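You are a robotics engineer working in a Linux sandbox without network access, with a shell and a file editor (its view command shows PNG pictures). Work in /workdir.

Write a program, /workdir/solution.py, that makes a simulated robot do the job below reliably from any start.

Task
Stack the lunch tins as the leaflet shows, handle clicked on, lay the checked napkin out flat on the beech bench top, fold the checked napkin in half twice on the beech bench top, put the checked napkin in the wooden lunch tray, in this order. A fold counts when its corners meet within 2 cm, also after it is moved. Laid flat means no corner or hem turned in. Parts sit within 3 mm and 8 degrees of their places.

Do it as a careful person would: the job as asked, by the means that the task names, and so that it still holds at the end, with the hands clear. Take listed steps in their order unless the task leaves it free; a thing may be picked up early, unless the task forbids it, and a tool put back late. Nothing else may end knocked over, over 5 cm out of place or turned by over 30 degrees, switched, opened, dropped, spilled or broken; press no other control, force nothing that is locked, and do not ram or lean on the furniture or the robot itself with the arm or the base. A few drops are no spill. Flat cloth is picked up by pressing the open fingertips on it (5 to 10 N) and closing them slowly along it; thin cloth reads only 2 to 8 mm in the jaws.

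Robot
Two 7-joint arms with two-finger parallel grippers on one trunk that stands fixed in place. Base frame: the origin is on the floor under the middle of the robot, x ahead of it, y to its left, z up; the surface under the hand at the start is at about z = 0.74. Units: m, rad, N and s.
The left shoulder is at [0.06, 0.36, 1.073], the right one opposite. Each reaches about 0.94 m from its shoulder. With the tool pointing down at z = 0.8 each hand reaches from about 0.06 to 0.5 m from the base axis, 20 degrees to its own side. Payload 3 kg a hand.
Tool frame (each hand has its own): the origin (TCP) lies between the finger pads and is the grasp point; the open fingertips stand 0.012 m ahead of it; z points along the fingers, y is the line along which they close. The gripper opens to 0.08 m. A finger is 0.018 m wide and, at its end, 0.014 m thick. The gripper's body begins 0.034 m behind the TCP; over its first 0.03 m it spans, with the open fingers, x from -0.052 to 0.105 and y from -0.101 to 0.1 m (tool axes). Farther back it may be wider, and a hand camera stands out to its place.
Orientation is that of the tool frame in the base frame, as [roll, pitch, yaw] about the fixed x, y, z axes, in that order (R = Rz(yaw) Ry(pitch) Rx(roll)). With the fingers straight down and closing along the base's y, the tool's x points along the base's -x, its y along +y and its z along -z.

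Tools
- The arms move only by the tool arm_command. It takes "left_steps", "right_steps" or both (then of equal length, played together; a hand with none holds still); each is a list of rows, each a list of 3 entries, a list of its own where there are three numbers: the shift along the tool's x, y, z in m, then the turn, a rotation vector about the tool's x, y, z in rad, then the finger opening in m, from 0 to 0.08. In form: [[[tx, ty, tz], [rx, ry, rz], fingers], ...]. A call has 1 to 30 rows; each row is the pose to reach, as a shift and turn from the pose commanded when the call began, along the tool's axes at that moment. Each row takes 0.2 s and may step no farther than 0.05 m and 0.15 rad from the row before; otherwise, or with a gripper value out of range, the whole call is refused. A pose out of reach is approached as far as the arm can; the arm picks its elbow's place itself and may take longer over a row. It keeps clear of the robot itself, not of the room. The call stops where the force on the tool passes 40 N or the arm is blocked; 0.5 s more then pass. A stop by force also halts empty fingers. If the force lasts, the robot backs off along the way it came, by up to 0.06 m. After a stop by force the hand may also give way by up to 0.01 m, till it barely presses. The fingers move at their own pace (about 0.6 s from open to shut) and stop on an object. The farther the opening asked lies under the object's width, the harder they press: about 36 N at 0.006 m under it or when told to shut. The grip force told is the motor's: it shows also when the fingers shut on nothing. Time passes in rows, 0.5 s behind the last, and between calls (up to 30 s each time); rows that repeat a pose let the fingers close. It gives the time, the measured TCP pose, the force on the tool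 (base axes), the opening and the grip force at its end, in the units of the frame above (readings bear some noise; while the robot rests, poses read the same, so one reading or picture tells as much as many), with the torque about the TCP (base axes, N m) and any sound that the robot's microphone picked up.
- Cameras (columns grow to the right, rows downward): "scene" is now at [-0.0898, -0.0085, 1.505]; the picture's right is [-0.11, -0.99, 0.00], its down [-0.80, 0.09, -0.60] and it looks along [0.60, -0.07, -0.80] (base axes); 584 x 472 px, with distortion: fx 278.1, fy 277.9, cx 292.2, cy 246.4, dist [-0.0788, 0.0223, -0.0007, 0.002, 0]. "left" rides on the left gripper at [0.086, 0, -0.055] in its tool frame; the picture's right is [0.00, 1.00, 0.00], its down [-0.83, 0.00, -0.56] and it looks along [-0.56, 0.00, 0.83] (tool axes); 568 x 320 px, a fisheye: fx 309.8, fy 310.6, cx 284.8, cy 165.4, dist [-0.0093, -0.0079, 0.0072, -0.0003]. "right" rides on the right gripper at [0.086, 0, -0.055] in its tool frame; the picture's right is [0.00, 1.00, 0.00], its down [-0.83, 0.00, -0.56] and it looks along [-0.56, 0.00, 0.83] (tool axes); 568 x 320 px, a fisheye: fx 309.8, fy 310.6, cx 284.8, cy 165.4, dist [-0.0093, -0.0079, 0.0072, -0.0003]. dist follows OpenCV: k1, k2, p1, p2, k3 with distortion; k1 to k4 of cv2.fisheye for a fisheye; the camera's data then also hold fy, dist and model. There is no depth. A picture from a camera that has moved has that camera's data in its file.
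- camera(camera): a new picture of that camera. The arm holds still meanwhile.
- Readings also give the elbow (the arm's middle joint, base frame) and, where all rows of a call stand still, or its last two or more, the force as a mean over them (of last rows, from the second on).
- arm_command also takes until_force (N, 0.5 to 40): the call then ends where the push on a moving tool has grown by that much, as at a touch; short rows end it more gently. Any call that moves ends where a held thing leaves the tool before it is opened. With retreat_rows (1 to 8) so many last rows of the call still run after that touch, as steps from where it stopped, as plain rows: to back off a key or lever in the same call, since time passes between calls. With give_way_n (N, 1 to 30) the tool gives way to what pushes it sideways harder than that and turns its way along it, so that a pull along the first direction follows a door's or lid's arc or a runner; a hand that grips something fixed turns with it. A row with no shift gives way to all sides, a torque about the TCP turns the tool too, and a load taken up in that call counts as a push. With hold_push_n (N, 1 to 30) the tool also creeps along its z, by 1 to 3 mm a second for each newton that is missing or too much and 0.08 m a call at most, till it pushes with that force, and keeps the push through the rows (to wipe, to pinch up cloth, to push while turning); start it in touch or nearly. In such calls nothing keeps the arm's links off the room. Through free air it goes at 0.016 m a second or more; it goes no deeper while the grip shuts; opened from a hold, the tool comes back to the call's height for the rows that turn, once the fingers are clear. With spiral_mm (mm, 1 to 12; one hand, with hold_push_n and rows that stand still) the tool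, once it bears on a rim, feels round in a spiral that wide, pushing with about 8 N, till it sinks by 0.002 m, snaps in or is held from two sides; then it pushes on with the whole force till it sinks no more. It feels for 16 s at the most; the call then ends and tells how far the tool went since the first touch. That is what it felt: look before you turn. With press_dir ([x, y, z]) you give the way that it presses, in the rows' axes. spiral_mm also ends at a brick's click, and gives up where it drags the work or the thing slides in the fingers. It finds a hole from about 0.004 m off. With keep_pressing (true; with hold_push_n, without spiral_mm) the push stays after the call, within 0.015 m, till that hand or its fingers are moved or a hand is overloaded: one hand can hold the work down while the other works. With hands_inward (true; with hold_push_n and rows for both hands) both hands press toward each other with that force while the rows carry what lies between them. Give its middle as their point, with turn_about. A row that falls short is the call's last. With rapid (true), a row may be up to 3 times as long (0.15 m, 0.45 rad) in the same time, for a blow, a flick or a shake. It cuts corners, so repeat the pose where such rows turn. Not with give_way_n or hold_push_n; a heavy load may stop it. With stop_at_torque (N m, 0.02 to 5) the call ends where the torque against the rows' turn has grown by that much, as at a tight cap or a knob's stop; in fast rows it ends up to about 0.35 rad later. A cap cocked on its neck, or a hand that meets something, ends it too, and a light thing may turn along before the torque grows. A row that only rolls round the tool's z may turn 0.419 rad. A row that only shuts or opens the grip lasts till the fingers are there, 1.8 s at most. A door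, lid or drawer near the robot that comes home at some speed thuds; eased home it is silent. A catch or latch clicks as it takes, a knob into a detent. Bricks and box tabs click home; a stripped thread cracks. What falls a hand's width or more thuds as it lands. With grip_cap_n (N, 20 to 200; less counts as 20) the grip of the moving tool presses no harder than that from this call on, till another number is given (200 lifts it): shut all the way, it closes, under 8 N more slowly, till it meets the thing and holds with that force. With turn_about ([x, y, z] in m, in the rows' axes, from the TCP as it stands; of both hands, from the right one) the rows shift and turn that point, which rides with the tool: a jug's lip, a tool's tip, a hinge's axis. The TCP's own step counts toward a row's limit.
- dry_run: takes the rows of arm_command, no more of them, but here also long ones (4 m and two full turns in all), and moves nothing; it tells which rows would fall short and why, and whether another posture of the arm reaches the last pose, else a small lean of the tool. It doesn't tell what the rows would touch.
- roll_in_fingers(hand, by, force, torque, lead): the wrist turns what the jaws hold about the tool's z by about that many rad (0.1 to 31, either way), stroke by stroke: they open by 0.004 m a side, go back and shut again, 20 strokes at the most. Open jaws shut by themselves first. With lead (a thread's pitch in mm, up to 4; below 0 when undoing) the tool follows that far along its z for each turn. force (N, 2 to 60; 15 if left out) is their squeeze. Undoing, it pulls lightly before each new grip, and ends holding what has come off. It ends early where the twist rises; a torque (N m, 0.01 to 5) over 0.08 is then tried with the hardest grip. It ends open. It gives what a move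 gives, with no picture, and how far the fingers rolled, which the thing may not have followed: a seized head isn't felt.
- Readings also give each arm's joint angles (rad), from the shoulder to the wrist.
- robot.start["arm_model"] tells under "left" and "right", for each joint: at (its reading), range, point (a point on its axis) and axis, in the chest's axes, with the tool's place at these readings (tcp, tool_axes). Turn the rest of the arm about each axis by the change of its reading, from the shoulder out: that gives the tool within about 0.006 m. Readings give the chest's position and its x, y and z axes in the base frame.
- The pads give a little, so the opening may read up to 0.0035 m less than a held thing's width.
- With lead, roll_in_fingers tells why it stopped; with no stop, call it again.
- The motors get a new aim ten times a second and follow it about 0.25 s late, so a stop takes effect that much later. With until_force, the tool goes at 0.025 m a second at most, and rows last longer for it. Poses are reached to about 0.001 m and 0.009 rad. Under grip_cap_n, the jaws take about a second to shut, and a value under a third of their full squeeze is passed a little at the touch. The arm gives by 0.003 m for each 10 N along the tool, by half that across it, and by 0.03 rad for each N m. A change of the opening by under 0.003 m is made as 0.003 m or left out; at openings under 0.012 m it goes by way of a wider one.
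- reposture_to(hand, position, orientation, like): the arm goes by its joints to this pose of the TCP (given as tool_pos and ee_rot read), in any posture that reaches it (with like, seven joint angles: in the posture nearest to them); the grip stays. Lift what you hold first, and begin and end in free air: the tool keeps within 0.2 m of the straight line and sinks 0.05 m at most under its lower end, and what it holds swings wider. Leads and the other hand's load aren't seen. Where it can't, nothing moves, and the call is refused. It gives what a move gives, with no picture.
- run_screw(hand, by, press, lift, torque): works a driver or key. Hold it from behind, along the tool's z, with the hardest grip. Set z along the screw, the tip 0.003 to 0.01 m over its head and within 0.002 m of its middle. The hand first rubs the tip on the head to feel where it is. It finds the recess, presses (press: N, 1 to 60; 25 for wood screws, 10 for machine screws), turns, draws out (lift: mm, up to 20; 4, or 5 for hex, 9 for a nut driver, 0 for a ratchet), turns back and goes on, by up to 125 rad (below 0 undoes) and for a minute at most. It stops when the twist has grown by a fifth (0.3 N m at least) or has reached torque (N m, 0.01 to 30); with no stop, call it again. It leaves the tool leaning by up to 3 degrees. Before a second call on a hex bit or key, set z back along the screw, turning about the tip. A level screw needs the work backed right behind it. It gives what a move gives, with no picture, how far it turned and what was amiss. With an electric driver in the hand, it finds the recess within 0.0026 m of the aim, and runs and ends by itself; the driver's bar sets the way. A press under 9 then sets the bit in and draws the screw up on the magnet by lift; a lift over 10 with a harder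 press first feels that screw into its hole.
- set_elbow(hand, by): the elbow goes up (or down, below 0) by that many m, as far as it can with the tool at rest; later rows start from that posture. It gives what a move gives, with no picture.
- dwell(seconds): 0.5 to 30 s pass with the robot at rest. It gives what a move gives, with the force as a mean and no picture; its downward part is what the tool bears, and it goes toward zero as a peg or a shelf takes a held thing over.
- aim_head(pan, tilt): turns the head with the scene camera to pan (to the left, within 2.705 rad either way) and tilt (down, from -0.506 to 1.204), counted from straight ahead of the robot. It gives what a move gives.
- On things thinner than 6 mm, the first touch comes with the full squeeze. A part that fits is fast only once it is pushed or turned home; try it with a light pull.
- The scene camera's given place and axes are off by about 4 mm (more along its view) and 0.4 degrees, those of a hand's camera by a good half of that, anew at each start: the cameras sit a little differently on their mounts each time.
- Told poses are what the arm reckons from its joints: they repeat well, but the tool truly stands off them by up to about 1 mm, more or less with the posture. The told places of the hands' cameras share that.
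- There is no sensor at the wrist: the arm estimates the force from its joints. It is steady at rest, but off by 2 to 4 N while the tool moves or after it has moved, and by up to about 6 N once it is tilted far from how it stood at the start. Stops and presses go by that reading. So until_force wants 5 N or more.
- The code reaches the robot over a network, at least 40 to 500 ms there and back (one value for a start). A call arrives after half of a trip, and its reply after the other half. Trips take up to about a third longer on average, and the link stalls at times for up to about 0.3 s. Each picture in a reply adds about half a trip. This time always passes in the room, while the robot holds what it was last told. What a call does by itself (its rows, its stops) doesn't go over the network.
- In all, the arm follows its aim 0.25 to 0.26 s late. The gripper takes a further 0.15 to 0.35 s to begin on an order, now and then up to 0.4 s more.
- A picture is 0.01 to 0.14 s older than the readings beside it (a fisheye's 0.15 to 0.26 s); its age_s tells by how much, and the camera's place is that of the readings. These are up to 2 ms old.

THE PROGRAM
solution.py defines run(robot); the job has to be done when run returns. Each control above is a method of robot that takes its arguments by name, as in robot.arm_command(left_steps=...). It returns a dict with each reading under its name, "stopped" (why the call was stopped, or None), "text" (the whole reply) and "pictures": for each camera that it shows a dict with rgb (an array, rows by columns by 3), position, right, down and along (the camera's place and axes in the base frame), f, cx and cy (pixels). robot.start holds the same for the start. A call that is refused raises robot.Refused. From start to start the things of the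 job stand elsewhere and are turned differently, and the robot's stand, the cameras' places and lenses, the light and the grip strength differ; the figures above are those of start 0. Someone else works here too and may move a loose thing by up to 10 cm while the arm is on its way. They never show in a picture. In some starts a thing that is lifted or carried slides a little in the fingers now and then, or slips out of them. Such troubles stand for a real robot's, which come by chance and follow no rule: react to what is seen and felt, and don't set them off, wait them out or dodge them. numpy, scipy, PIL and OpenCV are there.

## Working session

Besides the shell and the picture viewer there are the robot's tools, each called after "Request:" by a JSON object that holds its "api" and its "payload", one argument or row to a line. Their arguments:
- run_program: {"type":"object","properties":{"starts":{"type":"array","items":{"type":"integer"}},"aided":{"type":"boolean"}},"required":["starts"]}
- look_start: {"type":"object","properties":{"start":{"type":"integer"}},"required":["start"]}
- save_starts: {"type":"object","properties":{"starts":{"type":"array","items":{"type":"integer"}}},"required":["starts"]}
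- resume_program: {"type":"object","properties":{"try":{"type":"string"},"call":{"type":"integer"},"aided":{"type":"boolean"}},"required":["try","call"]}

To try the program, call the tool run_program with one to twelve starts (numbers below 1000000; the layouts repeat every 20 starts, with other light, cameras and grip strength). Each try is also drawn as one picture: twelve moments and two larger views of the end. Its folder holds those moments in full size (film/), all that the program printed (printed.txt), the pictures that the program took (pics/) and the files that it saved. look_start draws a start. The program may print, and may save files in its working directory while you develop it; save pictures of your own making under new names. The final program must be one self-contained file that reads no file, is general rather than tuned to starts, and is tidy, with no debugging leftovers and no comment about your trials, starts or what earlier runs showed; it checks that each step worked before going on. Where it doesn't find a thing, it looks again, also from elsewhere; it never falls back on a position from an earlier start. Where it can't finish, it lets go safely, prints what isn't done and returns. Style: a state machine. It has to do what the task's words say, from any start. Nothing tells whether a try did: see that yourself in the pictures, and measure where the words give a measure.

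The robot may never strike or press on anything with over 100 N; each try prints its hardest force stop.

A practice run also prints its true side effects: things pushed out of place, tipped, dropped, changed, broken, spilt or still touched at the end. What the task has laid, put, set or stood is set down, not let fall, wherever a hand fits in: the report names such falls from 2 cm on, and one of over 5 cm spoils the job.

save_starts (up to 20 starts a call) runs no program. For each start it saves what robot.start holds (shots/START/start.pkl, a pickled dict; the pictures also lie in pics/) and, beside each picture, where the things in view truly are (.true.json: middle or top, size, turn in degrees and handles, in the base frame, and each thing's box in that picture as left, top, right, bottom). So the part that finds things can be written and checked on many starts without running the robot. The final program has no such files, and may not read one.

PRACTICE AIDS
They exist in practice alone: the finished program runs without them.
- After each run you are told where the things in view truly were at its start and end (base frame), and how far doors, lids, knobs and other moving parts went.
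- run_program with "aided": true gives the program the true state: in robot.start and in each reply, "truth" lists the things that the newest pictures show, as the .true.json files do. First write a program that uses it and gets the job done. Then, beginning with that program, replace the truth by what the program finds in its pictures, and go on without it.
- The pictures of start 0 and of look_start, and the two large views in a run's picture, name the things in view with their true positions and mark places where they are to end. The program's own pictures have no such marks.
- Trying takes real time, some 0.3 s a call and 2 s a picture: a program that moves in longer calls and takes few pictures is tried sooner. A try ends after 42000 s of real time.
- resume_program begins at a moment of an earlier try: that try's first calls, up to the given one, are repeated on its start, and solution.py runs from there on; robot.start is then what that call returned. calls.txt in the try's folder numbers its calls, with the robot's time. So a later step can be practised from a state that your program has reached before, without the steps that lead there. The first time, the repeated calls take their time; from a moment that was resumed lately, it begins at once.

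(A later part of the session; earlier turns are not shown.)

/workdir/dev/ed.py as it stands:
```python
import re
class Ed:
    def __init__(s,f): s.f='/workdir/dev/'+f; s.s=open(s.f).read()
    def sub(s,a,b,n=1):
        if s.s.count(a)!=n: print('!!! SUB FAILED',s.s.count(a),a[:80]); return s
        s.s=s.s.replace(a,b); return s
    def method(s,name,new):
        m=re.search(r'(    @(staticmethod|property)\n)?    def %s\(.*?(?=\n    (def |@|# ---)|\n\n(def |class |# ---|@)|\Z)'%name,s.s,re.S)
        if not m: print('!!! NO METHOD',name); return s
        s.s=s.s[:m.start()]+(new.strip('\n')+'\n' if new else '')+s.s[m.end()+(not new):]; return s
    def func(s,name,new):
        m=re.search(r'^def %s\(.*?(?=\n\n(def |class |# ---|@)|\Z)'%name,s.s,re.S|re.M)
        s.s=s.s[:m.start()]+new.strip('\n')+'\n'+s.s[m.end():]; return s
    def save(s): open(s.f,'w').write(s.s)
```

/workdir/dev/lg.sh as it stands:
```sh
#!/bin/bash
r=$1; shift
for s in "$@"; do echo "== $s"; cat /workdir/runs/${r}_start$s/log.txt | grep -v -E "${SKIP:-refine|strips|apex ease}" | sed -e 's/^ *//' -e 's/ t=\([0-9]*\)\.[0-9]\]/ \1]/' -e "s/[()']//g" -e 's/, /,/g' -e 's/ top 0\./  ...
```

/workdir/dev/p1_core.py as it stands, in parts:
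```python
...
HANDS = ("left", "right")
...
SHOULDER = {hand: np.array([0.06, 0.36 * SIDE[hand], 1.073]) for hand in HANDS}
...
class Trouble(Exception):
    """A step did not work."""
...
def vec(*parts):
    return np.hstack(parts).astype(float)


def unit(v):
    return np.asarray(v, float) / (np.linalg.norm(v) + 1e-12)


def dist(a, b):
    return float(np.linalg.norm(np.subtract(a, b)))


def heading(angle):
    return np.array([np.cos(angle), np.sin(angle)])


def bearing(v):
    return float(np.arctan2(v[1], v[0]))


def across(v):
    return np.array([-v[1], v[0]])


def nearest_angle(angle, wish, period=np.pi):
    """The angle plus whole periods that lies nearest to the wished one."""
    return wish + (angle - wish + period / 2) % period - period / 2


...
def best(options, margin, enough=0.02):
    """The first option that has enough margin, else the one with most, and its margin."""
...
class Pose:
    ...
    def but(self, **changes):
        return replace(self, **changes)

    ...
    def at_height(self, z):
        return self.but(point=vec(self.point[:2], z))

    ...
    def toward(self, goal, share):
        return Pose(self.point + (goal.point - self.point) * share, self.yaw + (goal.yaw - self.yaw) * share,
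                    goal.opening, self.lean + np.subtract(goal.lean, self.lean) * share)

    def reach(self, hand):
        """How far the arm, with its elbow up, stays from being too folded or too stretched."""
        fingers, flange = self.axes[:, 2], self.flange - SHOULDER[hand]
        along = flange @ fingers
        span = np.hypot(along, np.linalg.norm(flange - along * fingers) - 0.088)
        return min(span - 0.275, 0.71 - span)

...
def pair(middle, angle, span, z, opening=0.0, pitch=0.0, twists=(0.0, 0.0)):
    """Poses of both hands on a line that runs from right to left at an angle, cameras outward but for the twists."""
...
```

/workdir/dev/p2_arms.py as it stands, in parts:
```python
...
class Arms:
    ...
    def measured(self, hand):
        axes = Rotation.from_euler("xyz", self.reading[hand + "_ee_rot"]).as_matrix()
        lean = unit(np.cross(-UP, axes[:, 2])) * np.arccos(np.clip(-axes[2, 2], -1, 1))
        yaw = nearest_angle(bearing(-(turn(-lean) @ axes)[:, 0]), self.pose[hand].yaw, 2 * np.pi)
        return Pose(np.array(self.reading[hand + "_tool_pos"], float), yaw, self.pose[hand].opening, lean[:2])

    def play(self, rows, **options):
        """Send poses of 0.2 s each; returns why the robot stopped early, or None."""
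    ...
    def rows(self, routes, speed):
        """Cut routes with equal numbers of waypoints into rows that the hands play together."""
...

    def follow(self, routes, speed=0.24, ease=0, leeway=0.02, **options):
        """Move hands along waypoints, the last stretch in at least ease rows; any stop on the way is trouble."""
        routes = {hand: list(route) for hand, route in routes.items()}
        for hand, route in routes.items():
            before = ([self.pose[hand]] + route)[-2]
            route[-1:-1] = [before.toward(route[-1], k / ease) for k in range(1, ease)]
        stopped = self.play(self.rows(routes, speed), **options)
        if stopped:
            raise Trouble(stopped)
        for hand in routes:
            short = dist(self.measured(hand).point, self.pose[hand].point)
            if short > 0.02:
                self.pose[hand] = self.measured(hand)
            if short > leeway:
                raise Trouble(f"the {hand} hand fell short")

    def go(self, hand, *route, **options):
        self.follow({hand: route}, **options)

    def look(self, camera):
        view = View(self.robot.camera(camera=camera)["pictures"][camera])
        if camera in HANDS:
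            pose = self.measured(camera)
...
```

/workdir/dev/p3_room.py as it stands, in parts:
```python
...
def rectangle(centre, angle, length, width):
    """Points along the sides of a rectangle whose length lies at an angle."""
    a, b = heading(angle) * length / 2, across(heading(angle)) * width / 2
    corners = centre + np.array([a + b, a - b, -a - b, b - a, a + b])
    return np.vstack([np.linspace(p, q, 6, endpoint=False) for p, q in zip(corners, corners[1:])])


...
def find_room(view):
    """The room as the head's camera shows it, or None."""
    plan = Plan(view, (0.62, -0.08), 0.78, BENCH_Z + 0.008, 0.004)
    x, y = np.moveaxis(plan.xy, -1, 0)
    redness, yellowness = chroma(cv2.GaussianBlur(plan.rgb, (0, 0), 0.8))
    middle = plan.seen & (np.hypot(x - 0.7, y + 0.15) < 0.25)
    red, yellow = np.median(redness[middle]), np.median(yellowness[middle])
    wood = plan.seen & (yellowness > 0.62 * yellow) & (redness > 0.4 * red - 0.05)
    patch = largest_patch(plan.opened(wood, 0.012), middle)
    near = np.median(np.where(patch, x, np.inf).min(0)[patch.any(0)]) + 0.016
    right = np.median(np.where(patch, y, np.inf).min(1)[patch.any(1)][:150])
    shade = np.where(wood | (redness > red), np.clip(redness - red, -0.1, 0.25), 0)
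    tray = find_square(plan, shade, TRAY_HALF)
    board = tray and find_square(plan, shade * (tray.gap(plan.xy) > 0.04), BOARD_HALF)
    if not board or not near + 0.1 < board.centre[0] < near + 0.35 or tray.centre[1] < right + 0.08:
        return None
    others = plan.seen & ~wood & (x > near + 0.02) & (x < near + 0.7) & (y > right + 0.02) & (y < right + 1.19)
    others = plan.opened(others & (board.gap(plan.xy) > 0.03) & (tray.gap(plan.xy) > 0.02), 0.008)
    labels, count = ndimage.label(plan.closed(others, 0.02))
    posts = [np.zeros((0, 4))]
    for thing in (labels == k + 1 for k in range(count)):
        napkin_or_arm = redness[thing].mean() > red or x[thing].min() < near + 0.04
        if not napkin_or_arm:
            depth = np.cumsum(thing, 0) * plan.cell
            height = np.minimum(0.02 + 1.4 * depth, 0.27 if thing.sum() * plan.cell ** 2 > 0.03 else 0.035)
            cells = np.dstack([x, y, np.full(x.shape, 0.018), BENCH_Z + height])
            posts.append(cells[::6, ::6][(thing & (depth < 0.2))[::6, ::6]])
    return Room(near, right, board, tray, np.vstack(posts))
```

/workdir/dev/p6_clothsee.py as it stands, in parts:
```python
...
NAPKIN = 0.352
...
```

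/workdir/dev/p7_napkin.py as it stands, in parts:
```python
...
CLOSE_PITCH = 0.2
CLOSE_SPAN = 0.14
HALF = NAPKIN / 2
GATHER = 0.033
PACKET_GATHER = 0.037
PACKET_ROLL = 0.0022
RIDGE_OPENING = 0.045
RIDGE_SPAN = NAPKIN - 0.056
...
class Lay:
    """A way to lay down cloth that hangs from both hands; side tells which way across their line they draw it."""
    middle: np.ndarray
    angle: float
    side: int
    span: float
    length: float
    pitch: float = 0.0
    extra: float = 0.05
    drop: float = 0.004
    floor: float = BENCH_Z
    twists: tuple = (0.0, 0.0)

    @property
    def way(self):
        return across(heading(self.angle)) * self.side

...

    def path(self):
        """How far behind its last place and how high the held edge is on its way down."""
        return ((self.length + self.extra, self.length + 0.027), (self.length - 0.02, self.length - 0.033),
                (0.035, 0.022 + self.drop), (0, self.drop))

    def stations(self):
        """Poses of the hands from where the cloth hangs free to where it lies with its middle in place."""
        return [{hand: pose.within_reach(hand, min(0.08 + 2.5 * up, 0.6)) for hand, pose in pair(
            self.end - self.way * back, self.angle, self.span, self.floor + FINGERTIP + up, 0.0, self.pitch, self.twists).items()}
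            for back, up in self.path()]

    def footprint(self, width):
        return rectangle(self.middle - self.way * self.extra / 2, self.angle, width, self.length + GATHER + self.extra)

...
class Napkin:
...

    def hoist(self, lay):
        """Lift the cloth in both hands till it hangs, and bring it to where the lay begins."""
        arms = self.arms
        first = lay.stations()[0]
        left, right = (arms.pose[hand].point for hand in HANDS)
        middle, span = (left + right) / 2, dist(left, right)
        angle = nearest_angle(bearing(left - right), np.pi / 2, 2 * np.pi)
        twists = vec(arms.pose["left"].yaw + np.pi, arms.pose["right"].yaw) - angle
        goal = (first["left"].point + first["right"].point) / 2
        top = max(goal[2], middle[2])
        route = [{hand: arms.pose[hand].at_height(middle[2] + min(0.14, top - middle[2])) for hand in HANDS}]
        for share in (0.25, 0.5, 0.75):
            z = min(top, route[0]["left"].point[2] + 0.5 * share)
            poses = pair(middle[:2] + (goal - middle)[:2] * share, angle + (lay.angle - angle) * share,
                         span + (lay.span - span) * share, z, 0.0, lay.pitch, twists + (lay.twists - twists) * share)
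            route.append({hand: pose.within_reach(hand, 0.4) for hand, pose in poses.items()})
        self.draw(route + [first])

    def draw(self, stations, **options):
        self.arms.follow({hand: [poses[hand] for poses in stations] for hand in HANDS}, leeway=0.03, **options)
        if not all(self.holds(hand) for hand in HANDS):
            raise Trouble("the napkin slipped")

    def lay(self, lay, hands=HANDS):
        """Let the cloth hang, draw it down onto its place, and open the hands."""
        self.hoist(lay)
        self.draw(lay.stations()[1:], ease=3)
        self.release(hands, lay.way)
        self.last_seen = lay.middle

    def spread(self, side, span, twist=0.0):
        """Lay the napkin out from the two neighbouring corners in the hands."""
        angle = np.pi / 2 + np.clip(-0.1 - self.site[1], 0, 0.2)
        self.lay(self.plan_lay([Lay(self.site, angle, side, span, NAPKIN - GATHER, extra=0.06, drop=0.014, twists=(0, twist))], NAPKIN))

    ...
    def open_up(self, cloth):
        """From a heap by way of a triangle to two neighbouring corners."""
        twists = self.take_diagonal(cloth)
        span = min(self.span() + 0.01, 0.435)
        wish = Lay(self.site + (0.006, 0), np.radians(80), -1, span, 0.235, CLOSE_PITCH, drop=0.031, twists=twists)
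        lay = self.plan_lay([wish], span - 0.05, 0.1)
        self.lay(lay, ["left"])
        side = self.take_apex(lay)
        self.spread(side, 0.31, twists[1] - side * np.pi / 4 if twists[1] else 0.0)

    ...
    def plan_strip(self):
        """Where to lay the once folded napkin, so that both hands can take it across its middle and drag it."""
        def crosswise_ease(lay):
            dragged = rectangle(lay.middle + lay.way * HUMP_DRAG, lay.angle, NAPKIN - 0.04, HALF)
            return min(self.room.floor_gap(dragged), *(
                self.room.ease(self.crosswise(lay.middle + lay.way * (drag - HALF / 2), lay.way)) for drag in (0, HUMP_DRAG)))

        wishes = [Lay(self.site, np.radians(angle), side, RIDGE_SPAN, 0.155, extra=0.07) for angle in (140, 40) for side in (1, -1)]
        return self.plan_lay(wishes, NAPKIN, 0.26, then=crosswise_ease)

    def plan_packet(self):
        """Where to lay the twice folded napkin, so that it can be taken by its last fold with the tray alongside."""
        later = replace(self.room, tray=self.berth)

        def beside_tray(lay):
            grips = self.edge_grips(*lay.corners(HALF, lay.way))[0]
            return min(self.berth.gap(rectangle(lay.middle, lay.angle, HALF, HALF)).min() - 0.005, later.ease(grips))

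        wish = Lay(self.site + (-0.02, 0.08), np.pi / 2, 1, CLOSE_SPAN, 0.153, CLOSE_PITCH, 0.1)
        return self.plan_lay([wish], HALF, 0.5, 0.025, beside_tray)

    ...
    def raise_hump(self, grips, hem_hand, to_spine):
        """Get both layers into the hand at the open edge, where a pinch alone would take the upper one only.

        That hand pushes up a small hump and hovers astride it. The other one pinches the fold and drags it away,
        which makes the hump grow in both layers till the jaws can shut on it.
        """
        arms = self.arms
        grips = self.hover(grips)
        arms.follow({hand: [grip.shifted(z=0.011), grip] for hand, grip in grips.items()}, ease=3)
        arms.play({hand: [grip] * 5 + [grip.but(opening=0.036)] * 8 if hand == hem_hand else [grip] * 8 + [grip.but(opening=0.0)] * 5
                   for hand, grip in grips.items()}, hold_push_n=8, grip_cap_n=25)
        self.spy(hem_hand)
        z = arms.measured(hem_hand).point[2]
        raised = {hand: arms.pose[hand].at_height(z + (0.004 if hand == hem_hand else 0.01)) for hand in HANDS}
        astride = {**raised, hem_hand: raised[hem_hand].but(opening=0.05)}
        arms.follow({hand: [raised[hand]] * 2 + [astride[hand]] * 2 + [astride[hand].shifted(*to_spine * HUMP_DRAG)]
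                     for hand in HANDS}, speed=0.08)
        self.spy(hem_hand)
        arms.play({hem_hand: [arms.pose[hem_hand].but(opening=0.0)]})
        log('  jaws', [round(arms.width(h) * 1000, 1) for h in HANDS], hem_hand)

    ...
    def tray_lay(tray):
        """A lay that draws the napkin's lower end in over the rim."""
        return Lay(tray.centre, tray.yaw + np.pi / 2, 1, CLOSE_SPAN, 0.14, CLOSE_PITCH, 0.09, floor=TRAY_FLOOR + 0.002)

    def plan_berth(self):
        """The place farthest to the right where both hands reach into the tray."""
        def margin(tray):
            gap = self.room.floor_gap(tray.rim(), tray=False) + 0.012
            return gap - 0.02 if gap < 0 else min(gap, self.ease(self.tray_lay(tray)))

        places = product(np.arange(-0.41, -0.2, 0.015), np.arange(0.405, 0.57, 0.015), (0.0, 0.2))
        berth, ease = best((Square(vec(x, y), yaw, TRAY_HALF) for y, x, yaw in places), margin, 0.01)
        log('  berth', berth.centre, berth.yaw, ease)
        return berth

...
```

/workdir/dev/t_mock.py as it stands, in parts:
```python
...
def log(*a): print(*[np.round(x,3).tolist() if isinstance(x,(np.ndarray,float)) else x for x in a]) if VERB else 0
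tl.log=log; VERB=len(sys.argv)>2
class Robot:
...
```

View /workdir/dev/a.png

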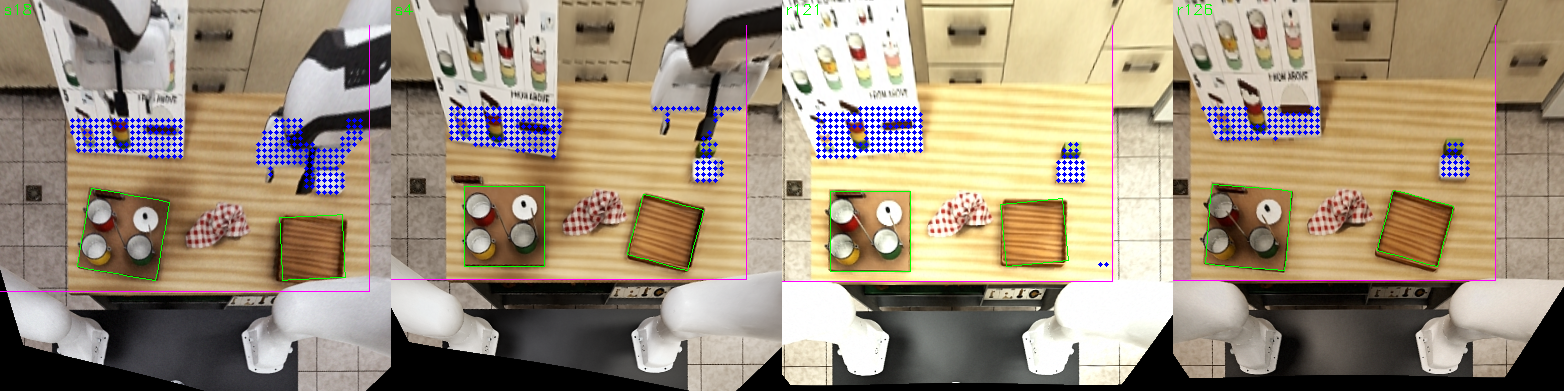

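```bash
cd /workdir/dev; sed -i 's/(tray.gap(plan.xy) > 0.02), 0.008)/(tray.gap(plan.xy) > 0.02), 0.013)/' p3_room.py; python3 t_room2.py -v | awk '{printf "%s:%s ",$1,$NF}'; echo; ls -d ../runs/*_start117; r=$(ls -d ../runs/*_start117 | tail -1 | sed 's/.*runs.//; s/_start.*//'); W=130 ./lg.sh $r 117 | awk '/fill_tray/{f=1} f' | head -60
```

```text
s0:166 s1:169 s10:177 s11:180 s12:172 s13:174 s14:171 s15:174 s16:168 s17:165 s18:241 s19:113 s2:290 s3:145 s4:176 s5:242 s6:141 s7:111 s8:154 s9:159 r0:166 r10:178 r12:171 r13:174 r14:171 r15:174 r16:142 r19:114 r2:181 r4:156 r5:166 r9:161 r100:156 r105:157 r109:156 r110:175 r112:173 r113:171 r116:159 r117:163 r118:135 r119:115 r121:167 r123:147 r125:159 r126:112 r127:105 r128:154 r131:184 r133:178 r135:173 51:51 
../runs/039_start117
## fill_tray 337.0
[170 341] folded open 0.26 ^772 [[482,-13,0],[462,-37,0],[450,-21,0],[449,-23,6]] S34
folded [2,0,5,5] 1.0402
[172 346] close_look open 0.26 ^772 [[482,-13,0],[462,-37,0],[450,-21,0],[449,-23,6]] S34
[177 t=355] press [r,2.5,15.9,11]
[180 t=361] press [l,9.9,17.8,9]
[181 t=363] press [l,3.1,16.7,4]
[184 368] hung open 0.10 ^949 [[267,-281,73],[285,-305,33],[265,-340,33],[254,-342,37]] S72
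[190 381] folded open 0.27 ^773 [[404,-265,5],[367,-298,5],[366,-311,5],[366,-311,12]] S60
folded [41,-7,18,15] 1.1879
TROUBLE the fold is not neat []
## park_tray 388.4
[195 392] locate open 0.27 ^773 [[404,-265,5],[367,-298,5],[366,-311,5],[366,-311,12]] S60
tray [0.4545,-0.3857,0.7635] 0.5685 0.5617
tray [0.4545,-0.3859,0.7631] 0.5136 0.5726
## flatten 405.6
[205 409] flatten open 0.28 ^773 [[462,-402,5],[425,-436,5],[424,-449,5],[422,-450,12]] S62
flat? 0.2877 0.0 0.352 0
[209 416] close_look open 0.28 ^773 [[462,-402,5],[425,-436,5],[424,-449,5],[422,-450,12]] S62
[212 420] stopped in row 2 right hand: the force on the tool passed its limit at 69 N the reading
TROUBLE stopped in row 2 right hand: the force on the tool passed its limit at 69 N the readings are from []
## park_tray 425.8
[217 429] locate open 0.28 ^773 [[462,-402,5],[425,-436,5],[424,-449,5],[422,-450,12]] S62
tray [0.5162,-0.5246,0.7631] -0.2951 0.5846
## flatten 429.9
[219 433] flatten open 0.28 ^773 [[462,-402,5],[425,-436,5],[424,-449,5],[422,-450,12]] S62
flat? 0.2877 0.0 0.352 0
[223 440] close_look open 0.28 ^773 [[462,-402,5],[425,-436,5],[424,-449,5],[422,-450,12]] S62
[226 445] stopped in row 2 right hand: the force on the tool passed its limit at 62 N the reading
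TROUBLE stopped in row 2 right hand: the force on the tool passed its limit at 62 N the readings are from []
## park_tray 450.6
[231 453] locate open 0.28 ^773 [[462,-402,5],[425,-436,5],[424,-450,5],[422,-450,12]] S62
tray [0.5158,-0.5246,0.7635] -0.1409 0.5756
## flatten 453.9
[233 457] flatten open 0.28 ^773 [[462,-402,5],[425,-436,5],[424,-450,5],[422,-450,12]] S62
flat? 0.2873 0.0 0.352 0
[237 464] close_look open 0.28 ^773 [[462,-402,5],[425,-436,5],[424,-450,5],[422,-450,12]] S62
[240 469] stopped in row 2 right hand: the force on the tool passed its limit at 75 N the reading
TROUBLE stopped in row 2 right hand: the force on the tool passed its limit at 75 N the readings are from []
## park_tray 475.1
[245 479] locate open 0.28 ^773 [[462,-402,5],[425,-436,5],[424,-449,5],[422,-450,12]] S62
tray [0.5161,-0.5247,0.764] -0.2562 0.5875
## flatten 479.1
[247 482] flatten open 0.28 ^773 [[462,-402,5],[425,-436,5],[424,-449,5],[422,-450,12]] S62
flat? 0.2883 0.0 0.352 0
[251 489] close_look open 0.28 ^773 [[462,-402,5],[425,-436,5],[424,-449,5],[422,-450,12]] S62
[254 493] stopped in row 2 right hand: the force on the tool passed its limit at 40 N the reading
TROUBLE stopped in row 2 right hand: the force on the tool passed its limit at 40 N the readings are from []
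## park_tray 499.3
[259 502] locate open 0.28 ^773 [[462,-401,5],[425,-435,5],[424,-448,5],[422,-448,12]] S62
tray [0.5162,-0.5238,0.7635] -0.521 0.5918
## flatten 502.8
[261 506] flatten open 0.28 ^773 [[462,-401,5],[425,-435,5],[424,-448,5],[422,-448,12]] S62
flat? 0.2877 0.0 0.352 0
[265 512] close_look open 0.28 ^773 [[462,-401,5],[425,-435,5],[424,-448,5],[422,-448,12]] S62
[268 517] stopped in row 2 right hand: the force on the tool passed its limit at 59 N the reading
TROUBLE stopped in row 2 right hand: the force on the tool passed its limit at 59 N the readings are from []
## park_tray 523.1
[273 526] locate open 0.28 ^773 [[462,-401,5],[425,-435,5],[424,-448,5],[422,-448,12]] S62
tray [0.5161,-0.5242,0.7641] -0.4662 0.5872
```

```bash
cd /workdir/dev; cp p7_napkin.py old_p7_v9.py; python3 - <<'E'
from ed import Ed
e=Ed('p1_core.py')
e.method('within_reach','''
    def within_reach(self, hand, most=0.7, hinge=None):
        """Leaned no more than the arm needs: about a level hinge, or else toward or away from the shoulder."""
        if hinge is None:
            hinge = across(unit((self.point - SHOULDER[hand])[:2]))
        angles = sorted(np.arange(-most, most + 0.01, 0.05), key=abs)
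        leaned = (self.but(lean=self.lean + hinge * angle) for angle in [0.0] + angles)
        return best(leaned, lambda pose: pose.reach(hand), 0.01)[0]
''')
e.save()
e=Ed('p2_arms.py')
e.method('follow','''
    def follow(self, routes, speed=0.24, ease=0, leeway=0.02, **options):
        """Move hands along waypoints, the last stretch in at least ease rows; any stop on the way is trouble."""
        routes = {hand: list(route) for hand, route in routes.items()}
        for hand, route in routes.items():
            before = ([self.pose[hand]] + route)[-2]
            route[-1:-1] = [before.toward(route[-1], k / ease) for k in range(1, ease)]
        for _ in range(2):
            stopped = self.play(self.rows(routes, speed), **options)
            if stopped:
                raise Trouble(stopped)
            short = {hand: dist(self.measured(hand).point, self.pose[hand].point) for hand in routes}
            self.pose.update({hand: self.measured(hand) for hand in routes if short[hand] > 0.02})
            if max(short.values()) <= leeway:
                return
            log('  short', short, [l[:150] for l in self.reading['text'].split('\\n') if 'reach' in l or 'short' in l])
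            if max(short.values()) > 0.08:
                break
            routes = {hand: route[-1:] for hand, route in routes.items()}
        raise Trouble("a hand fell short")
''')
e.save()
e=Ed('p7_napkin.py')
e.sub("CLOSE_SPAN = 0.14\n","CLOSE_SPAN = 0.143\n")
e.sub("PACKET_ROLL = 0.0022","PACKET_ROLL = 0.0012")
e.sub("extra: float = 0.05","extra: float = 0.11")
e.method('path','''
    def path(self):
        """How far behind its last place and how high the held edge is; the lower edge meets the bench at a shallow angle."""
        return ((self.length + self.extra, self.length + 0.01), (self.length - 0.025, self.length - 0.02),
                (0.035, 0.022 + self.drop), (0, self.drop))
''')
e.sub("pose.within_reach(hand, min(0.08 + 2.5 * up, 0.6)) for hand, pose in pair(","pose.within_reach(hand, min(0.08 + 2.5 * up, 0.6), heading(self.angle)) for hand, pose in pair(")
e.sub("rectangle(self.middle - self.way * self.extra / 2, self.angle, width, self.length + GATHER + self.extra)",
      "rectangle(self.middle - self.way * self.extra / 3, self.angle, width, self.length + GATHER + self.extra / 1.5)")
e.method('hoist','''
    def hoist(self, lay):
        """Lift the cloth in both hands till it hangs, and bring it to where the lay begins."""
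        arms = self.arms
        first = lay.stations()[0]
        left, right = (arms.pose[hand].point for hand in HANDS)
        middle, span = (left + right) / 2, dist(left, right)
        angle = nearest_angle(bearing(left - right), np.pi / 2, 2 * np.pi)
        twists = vec(arms.pose["left"].yaw + np.pi, arms.pose["right"].yaw) - angle
        goal = (first["left"].point + first["right"].point) / 2
        top = max(goal[2] + 0.03, middle[2])
        route = [{hand: arms.pose[hand].at_height(middle[2] + min(0.14, top - middle[2])) for hand in HANDS}]
        for share in (0.25, 0.5, 0.75, 0.97):
            z, line = min(top, route[0]["left"].point[2] + 0.5 * share), angle + (lay.angle - angle) * share
            poses = pair(middle[:2] + (goal - middle)[:2] * share, line, span + (lay.span - span) * share, z, 0.0, lay.pitch,
                         twists + (lay.twists - twists) * share)
            route.append({hand: pose.within_reach(hand, 0.6, heading(line)) for hand, pose in poses.items()})
        self.draw(route + [first])
''')
e.sub("Lay(self.site, angle, side, span, NAPKIN - GATHER, extra=0.06, drop=0.014, twists=(0, twist))","Lay(self.site, angle, side, span, 0.325, extra=0.08, drop=0.014, twists=(0, twist))")
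e.sub("span, 0.235, CLOSE_PITCH, drop=0.031, twists=twists)","span, 0.245, CLOSE_PITCH, 0.04, 0.031, twists=twists)")
e.sub("side, RIDGE_SPAN, 0.155, extra=0.07)","side, RIDGE_SPAN, 0.155)")
e.sub("CLOSE_SPAN, 0.153, CLOSE_PITCH, 0.1)","CLOSE_SPAN, 0.143, CLOSE_PITCH)")
e.sub("CLOSE_SPAN, 0.14, CLOSE_PITCH, 0.09, floor=","CLOSE_SPAN, 0.145, CLOSE_PITCH, 0.1, floor=")
e.sub("for hand in HANDS}, speed=0.08)","for hand in HANDS}, speed=0.05)")
e.save()
E
sed -e 's/VERB=len(sys.argv)>2/VERB=len(sys.argv)>2/' -i t_mock.py; nproc; (for n in 0,1,2,3,4 5,6,7,8,9 10,11,12,13,14 15,16,17,18,19; do python3 t_mock.py $n v > /tmp/m_$n.txt 2>&1 & done; wait); cat /tmp/m_0,* /tmp/m_5,* /tmp/m_10,* /tmp/m_15,* | grep -E "plan|berth|ok|^[0-9]" | awk '/berth/{printf "B%s%s %s | ",$2,$3,$5} /plan/{printf "%s%s a%.0f s%s e%s | ",$2,$3,$4,$5,$6} /^[0-9]/{print $0}'
```

```text
2
B[0.405,-0.41] 0.011 | [0.551,-0.148] a86 s-1 e0.023 | [0.545,-0.148] a101 s1 e0.02 | [0.545,-0.128] a110 s1.0 e0.022 | [0.565,-0.148] a140 s1 e0.02 | [0.545,-0.068] a119 s1 e0.023 | 0 ok 69 190 cpu 9
B[0.45,-0.395] 0.011 | [0.551,-0.084] a80 s-1 e0.02 | [0.565,-0.084] a82 s1 e0.02 | [0.545,-0.104] a99 s1.0 e0.021 | [0.565,-0.104] a140 s1 e0.023 | [0.52,-0.049] a90 s1 e0.021 | 1 ok 70 189 cpu 7
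B[0.495,-0.365] 0.01 | [0.542,-0.2] a83 s-1 e0.018 | [0.576,-0.14] a113 s1 e0.005 | [0.576,-0.14] a113 s1.0 e0.005 | [0.576,-0.16] a140 s1 e0.022 | [0.481,-0.12] a104 s1 e0.019 | 2 ok 69 190 cpu 26
B[0.435,-0.395] 0.011 | [0.551,-0.128] a83 s-1 e0.02 | [0.545,-0.108] a100 s1 e0.02 | [0.565,-0.168] a92 s1.0 e0.02 | [0.565,-0.128] a140 s1 e0.022 | [0.52,-0.048] a90 s1 e0.023 | 3 ok 69 187 cpu 8
B[0.465,-0.38] 0.011 | [0.551,-0.16] a86 s-1 e0.02 | [0.565,-0.2] a96 s1 e0.021 | [0.565,-0.2] a96 s1.0 e0.022 | [0.565,-0.2] a133 s1 e0.022 | [0.47,-0.12] a104 s1 e0.016 | 4 ok 70 192 cpu 8
B[0.465,-0.38] 0.011 | [0.551,-0.168] a83 s-1 e0.02 | [0.545,-0.168] a102 s1 e0.02 | [0.545,-0.168] a102 s1.0 e0.022 | [0.565,-0.168] a133 s1 e0.022 | [0.62,-0.063] a119 s1 e0.022 | 5 ok 69 191 cpu 10
B[0.435,-0.395] 0.011 | [0.571,-0.064] a80 s-1 e0.02 | [0.565,-0.064] a90 s1 e0.021 | [0.565,-0.064] a90 s1.0 e0.022 | [0.565,-0.064] a40 s-1 e0.033 | [0.545,0.016] a90 s1 e0.023 | 6 ok 70 188 cpu 6
B[0.435,-0.395] 0.016 | [0.571,-0.208] a77 s-1 e0.025 | [0.565,-0.188] a96 s1 e0.02 | [0.565,-0.208] a96 s1.0 e0.02 | [0.565,-0.208] a140 s1 e0.022 | [0.645,-0.103] a119 s1 e0.02 | 7 ok 70 192 cpu 9
B[0.48,-0.365] 0.013 | [0.578,-0.216] a83 s-1 e0.021 | [0.572,-0.196] a97 s1 e0.02 | [0.552,-0.216] a97 s1.0 e0.021 | [0.572,-0.196] a133 s1 e0.022 | [0.502,-0.111] a104 s1 e0.019 | 8 ok 69 190 cpu 10
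B[0.495,-0.365] 0.011 | [0.594,-0.2] a80 s-1 e0.022 | [0.568,-0.18] a104 s1 e0.021 | [0.568,-0.2] a104 s1.0 e0.022 | [0.568,-0.22] a140 s1 e0.022 | [0.473,-0.12] a104 s1 e0.019 | 9 ok 69 189 cpu 11
B[0.435,-0.38] 0.01 | [0.491,-0.12] a86 s-1 e0.019 | [0.585,-0.12] a91 s1 e0.02 | [0.605,-0.12] a91 s1.0 e0.02 | [0.565,-0.12] a140 s-1 e0.025 | [0.545,-0.04] a90 s1 e0.021 | 10 ok 70 187 cpu 13
B[0.405,-0.41] 0.011 | [0.531,-0.224] a74 s-1 e0.006 | [0.565,-0.164] a85 s1 e0.015 | [0.565,-0.164] a133 s1 e0.021 | [0.52,-0.109] a61 s1 e0.023 | 11 ok 70 156 cpu 19
B[0.495,-0.29] 0.011 | [0.578,-0.152] a86 s-1 e0.023 | [0.552,-0.112] a84 s1 e0.022 | [0.612,-0.152] a93 s-1.0 e0.023 | [0.572,-0.152] a140 s1 e0.024 | [0.477,-0.047] a104 s1 e0.019 | 12 ok 69 187 cpu 13
B[0.435,-0.38] 0.01 | [0.531,-0.208] a74 s-1 e0.015 | [0.565,-0.168] a94 s1 e0.021 | [0.565,-0.168] a94 s1.0 e0.023 | [0.565,-0.168] a133 s1 e0.022 | [0.52,-0.063] a76 s1 e0.021 | 13 ok 70 187 cpu 11
B[0.45,-0.395] 0.011 | [0.551,-0.116] a83 s-1 e0.02 | [0.545,-0.116] a108 s1 e0.024 | [0.565,-0.116] a100 s-1.0 e0.024 | [0.565,-0.116] a147 s1 e0.022 | [0.495,-0.036] a90 s1 e0.026 | 14 ok 69 188 cpu 4
B[0.42,-0.41] 0.01 | [0.491,-0.068] a86 s-1 e0.019 | [0.545,-0.048] a81 s1 e0.024 | [0.565,-0.068] a90 s1.0 e0.021 | [0.565,-0.048] a140 s-1 e0.026 | [0.545,0.007] a90 s1 e0.04 | 15 ok 71 189 cpu 10
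B[0.48,-0.32] 0.01 | [0.574,-0.208] a86 s-1 e0.02 | [0.568,-0.188] a105 s1 e0.019 | [0.568,-0.208] a105 s1.0 e0.02 | [0.568,-0.208] a133 s1 e0.02 | [0.548,-0.078] a104 s1 e0.002 | 16 ok 69 189 cpu 12
B[0.51,-0.35] 0.011 | [0.574,-0.16] a83 s-1 e0.021 | [0.568,-0.16] a93 s1 e0.02 | [0.568,-0.16] a93 s1.0 e0.022 | [0.568,-0.16] a140 s1 e0.021 | [0.498,-0.105] a104 s1 e0.019 | 17 ok 69 189 cpu 11
B[0.405,-0.41] 0.012 | [0.491,-0.216] a77 s-1 e0.019 | [0.545,-0.196] a116 s1 e0.018 | [0.545,-0.196] a116 s1.0 e0.018 | [0.525,-0.236] a140 s1 e0.018 | [0.62,-0.151] a119 s1 e0.021 | 18 ok 70 192 cpu 32
B[0.465,-0.35] 0.011 | [0.591,-0.104] a80 s-1 e0.024 | [0.545,-0.104] a107 s1 e0.023 | [0.545,-0.104] a99 s1.0 e0.021 | [0.565,-0.104] a140 s1 e0.023 | [0.495,-0.024] a76 s1 e0.024 | 19 ok 69 187 cpu 4
```

```bash
cd /workdir/dev; python3 - <<'E'
from ed import Ed
e=Ed('p7_napkin.py')
e.sub("min(0.08 + 2.5 * up, 0.6), heading(self.angle))","min(0.08 + 2.5 * up, 2.1 * self.span, 0.6), heading(self.angle))")
e.sub("pose.within_reach(hand, 0.6, heading(line))","pose.within_reach(hand, min(2.5 * span, 0.6), heading(line))")
e.save()
E
cat > mk.sh <<'E'
#!/bin/bash
cd /workdir/dev
(for n in 0,1,2,3,4,5,6,7,8,9 10,11,12,13,14,15,16,17,18,19; do python3 t_mock.py $n v > /tmp/m_${n%%,*}.txt 2>&1 & done; wait)
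cat /tmp/m_0.txt /tmp/m_10.txt | grep -E "plan|berth|ok|^[0-9]|Error" | awk '/berth/{printf "B%s%s %s %s | ",$2,$3,$4,$5} /plan/{p=sprintf("%s%s a%.0f s%d",$2,$3,$4,$5); printf "%s ",$6} /^[0-9]|Error/{print p, $0}'
E
chmod +x mk.sh; ./mk.sh
```

```text
B[0.405,-0.41] 0.2 0.011 | 0.023 0.02 0.022 0.02 0.023 [0.545,-0.068] a119 s1 0 ok 69 190 cpu 6
B[0.45,-0.38] 0.2 0.011 | 0.02 0.02 0.021 0.023 0.021 [0.47,-0.024] a90 s1 1 ok 70 189 cpu 4
B[0.495,-0.305] 0.2 0.011 | 0.018 0.005 0.005 0.022 0.001 [0.531,-0.07] a104 s1 2 ok 69 190 cpu 15
B[0.435,-0.395] 0.2 0.011 | 0.02 0.02 0.02 0.022 0.023 [0.52,-0.048] a90 s1 3 ok 69 187 cpu 6
B[0.465,-0.365] 0.2 0.011 | 0.02 0.021 0.022 0.022 0.017 [0.47,-0.12] a104 s1 4 ok 70 192 cpu 8
B[0.465,-0.365] 0.2 0.011 | 0.02 0.02 0.022 0.022 0.02 [0.62,-0.063] a119 s1 5 ok 69 191 cpu 5
B[0.435,-0.395] 0.2 0.011 | 0.02 0.021 0.022 0.033 0.023 [0.545,0.016] a90 s1 6 ok 70 188 cpu 4
B[0.435,-0.395] 0.2 0.016 | 0.025 0.02 0.02 0.022 0.022 [0.645,-0.153] a119 s1 7 ok 70 191 cpu 7
B[0.48,-0.365] 0.2 0.011 | 0.021 0.02 0.021 0.022 0.019 [0.502,-0.111] a104 s1 8 ok 69 190 cpu 7
B[0.48,-0.305] 0.0 0.011 | 0.022 0.021 0.022 0.022 -0.003 [0.448,-0.07] a76 s1 9 ok 69 187 cpu 5
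B[0.42,-0.365] 0.2 0.014 | 0.019 0.02 0.02 0.025 0.028 [0.52,-0.04] a76 s1 10 ok 70 185 cpu 9
B[0.405,-0.41] 0.2 0.011 | 0.006 0.015 0.021 0.021 [0.52,-0.109] a61 s1 11 ok 70 156 cpu 11
B[0.495,-0.29] 0.2 0.011 | 0.023 0.022 0.023 0.024 0.019 [0.577,-0.022] a104 s1 12 ok 69 188 cpu 7
B[0.42,-0.365] 0.2 0.019 | 0.015 0.021 0.023 0.022 0.021 [0.52,-0.088] a61 s1 13 ok 70 186 cpu 10
B[0.45,-0.38] 0.2 0.011 | 0.02 0.024 0.024 0.022 0.026 [0.495,-0.036] a90 s1 14 ok 69 187 cpu 4
B[0.42,-0.41] 0.2 0.01 | 0.019 0.024 0.021 0.026 0.04 [0.545,0.007] a90 s1 15 ok 71 189 cpu 6
B[0.48,-0.32] 0.2 0.011 | 0.02 0.019 0.02 0.02 0.001 [0.548,-0.078] a104 s1 16 ok 69 189 cpu 8
B[0.51,-0.335] 0.2 0.01 | 0.021 0.02 0.022 0.021 0.019 [0.548,-0.08] a104 s1 17 ok 69 189 cpu 6
B[0.405,-0.41] 0.2 0.012 | 0.019 0.018 0.018 0.018 0.022 [0.62,-0.176] a119 s1 18 ok 70 191 cpu 26
B[0.48,-0.35] 0.2 0.011 | 0.024 0.023 0.021 0.023 0.021 [0.47,-0.024] a90 s1 19 ok 69 188 cpu 5
```

```bash
cd /workdir/dev; python3 - <<'E'
from ed import Ed
e=Ed('p7_napkin.py')
e.sub("2.1 * self.span, 0.6)","2.5 * self.span, 0.6)")
e.sub("np.arange(0.405, 0.57, 0.015), (0.0, 0.2))","np.arange(0.405, 0.57, 0.015), (0.0, 0.2, 0.35))")
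e.save()
E
./mk.sh
```

```text
B[0.405,-0.41] 0.2 0.011 | 0.023 0.02 0.022 0.02 0.023 [0.545,-0.068] a119 s1 0 ok 69 190 cpu 4
B[0.45,-0.395] 0.2 0.011 | 0.02 0.02 0.021 0.023 0.021 [0.52,-0.049] a90 s1 1 ok 70 189 cpu 3
B[0.51,-0.365] 0.35 0.011 | 0.018 0.005 0.005 0.022 0.017 [0.556,-0.095] a104 s1 2 ok 69 190 cpu 13
B[0.435,-0.395] 0.2 0.011 | 0.02 0.02 0.02 0.022 0.023 [0.52,-0.048] a90 s1 3 ok 69 187 cpu 3
B[0.465,-0.38] 0.2 0.011 | 0.02 0.021 0.022 0.022 0.016 [0.47,-0.12] a104 s1 4 ok 70 192 cpu 6
B[0.465,-0.38] 0.2 0.011 | 0.02 0.02 0.022 0.022 0.022 [0.62,-0.063] a119 s1 5 ok 69 191 cpu 6
B[0.435,-0.395] 0.2 0.011 | 0.02 0.021 0.022 0.033 0.023 [0.545,0.016] a90 s1 6 ok 70 188 cpu 3
B[0.435,-0.395] 0.2 0.016 | 0.025 0.02 0.02 0.022 0.02 [0.645,-0.128] a104 s1 7 ok 70 191 cpu 4
B[0.48,-0.365] 0.2 0.013 | 0.021 0.02 0.021 0.022 0.019 [0.502,-0.111] a104 s1 8 ok 69 190 cpu 5
B[0.51,-0.365] 0.35 0.011 | 0.022 0.021 0.022 0.022 0.016 [0.498,-0.095] a119 s1 9 ok 69 190 cpu 5
B[0.42,-0.365] 0.2 0.014 | 0.019 0.02 0.02 0.025 0.028 [0.52,-0.04] a76 s1 10 ok 70 185 cpu 7
B[0.405,-0.41] 0.2 0.011 | 0.006 0.015 0.021 0.022 [0.52,-0.109] a61 s1 11 ok 70 156 cpu 10
B[0.525,-0.35] 0.35 0.011 | 0.023 0.022 0.023 0.024 0.023 [0.527,-0.047] a76 s1 12 ok 69 186 cpu 4
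B[0.42,-0.365] 0.2 0.019 | 0.015 0.021 0.023 0.022 0.022 [0.57,-0.063] a61 s1 13 ok 70 186 cpu 7
B[0.45,-0.395] 0.2 0.011 | 0.02 0.024 0.024 0.022 0.026 [0.495,-0.036] a90 s1 14 ok 69 188 cpu 4
B[0.42,-0.41] 0.2 0.01 | 0.019 0.024 0.021 0.026 0.04 [0.545,0.007] a90 s1 15 ok 71 189 cpu 6
B[0.495,-0.38] 0.35 0.011 | 0.02 0.019 0.02 0.02 0.015 [0.498,-0.128] a104 s1 16 ok 69 189 cpu 7
B[0.51,-0.365] 0.35 0.011 | 0.021 0.02 0.022 0.021 0.027 [0.473,-0.08] a76 s1 17 ok 69 187 cpu 4
B[0.405,-0.41] 0.2 0.012 | 0.019 0.018 0.018 0.018 0.02 [0.62,-0.151] a119 s1 18 ok 70 192 cpu 19
B[0.48,-0.35] 0.2 0.011 | 0.024 0.023 0.021 0.023 0.021 [0.47,-0.024] a90 s1 19 ok 69 188 cpu 4
```

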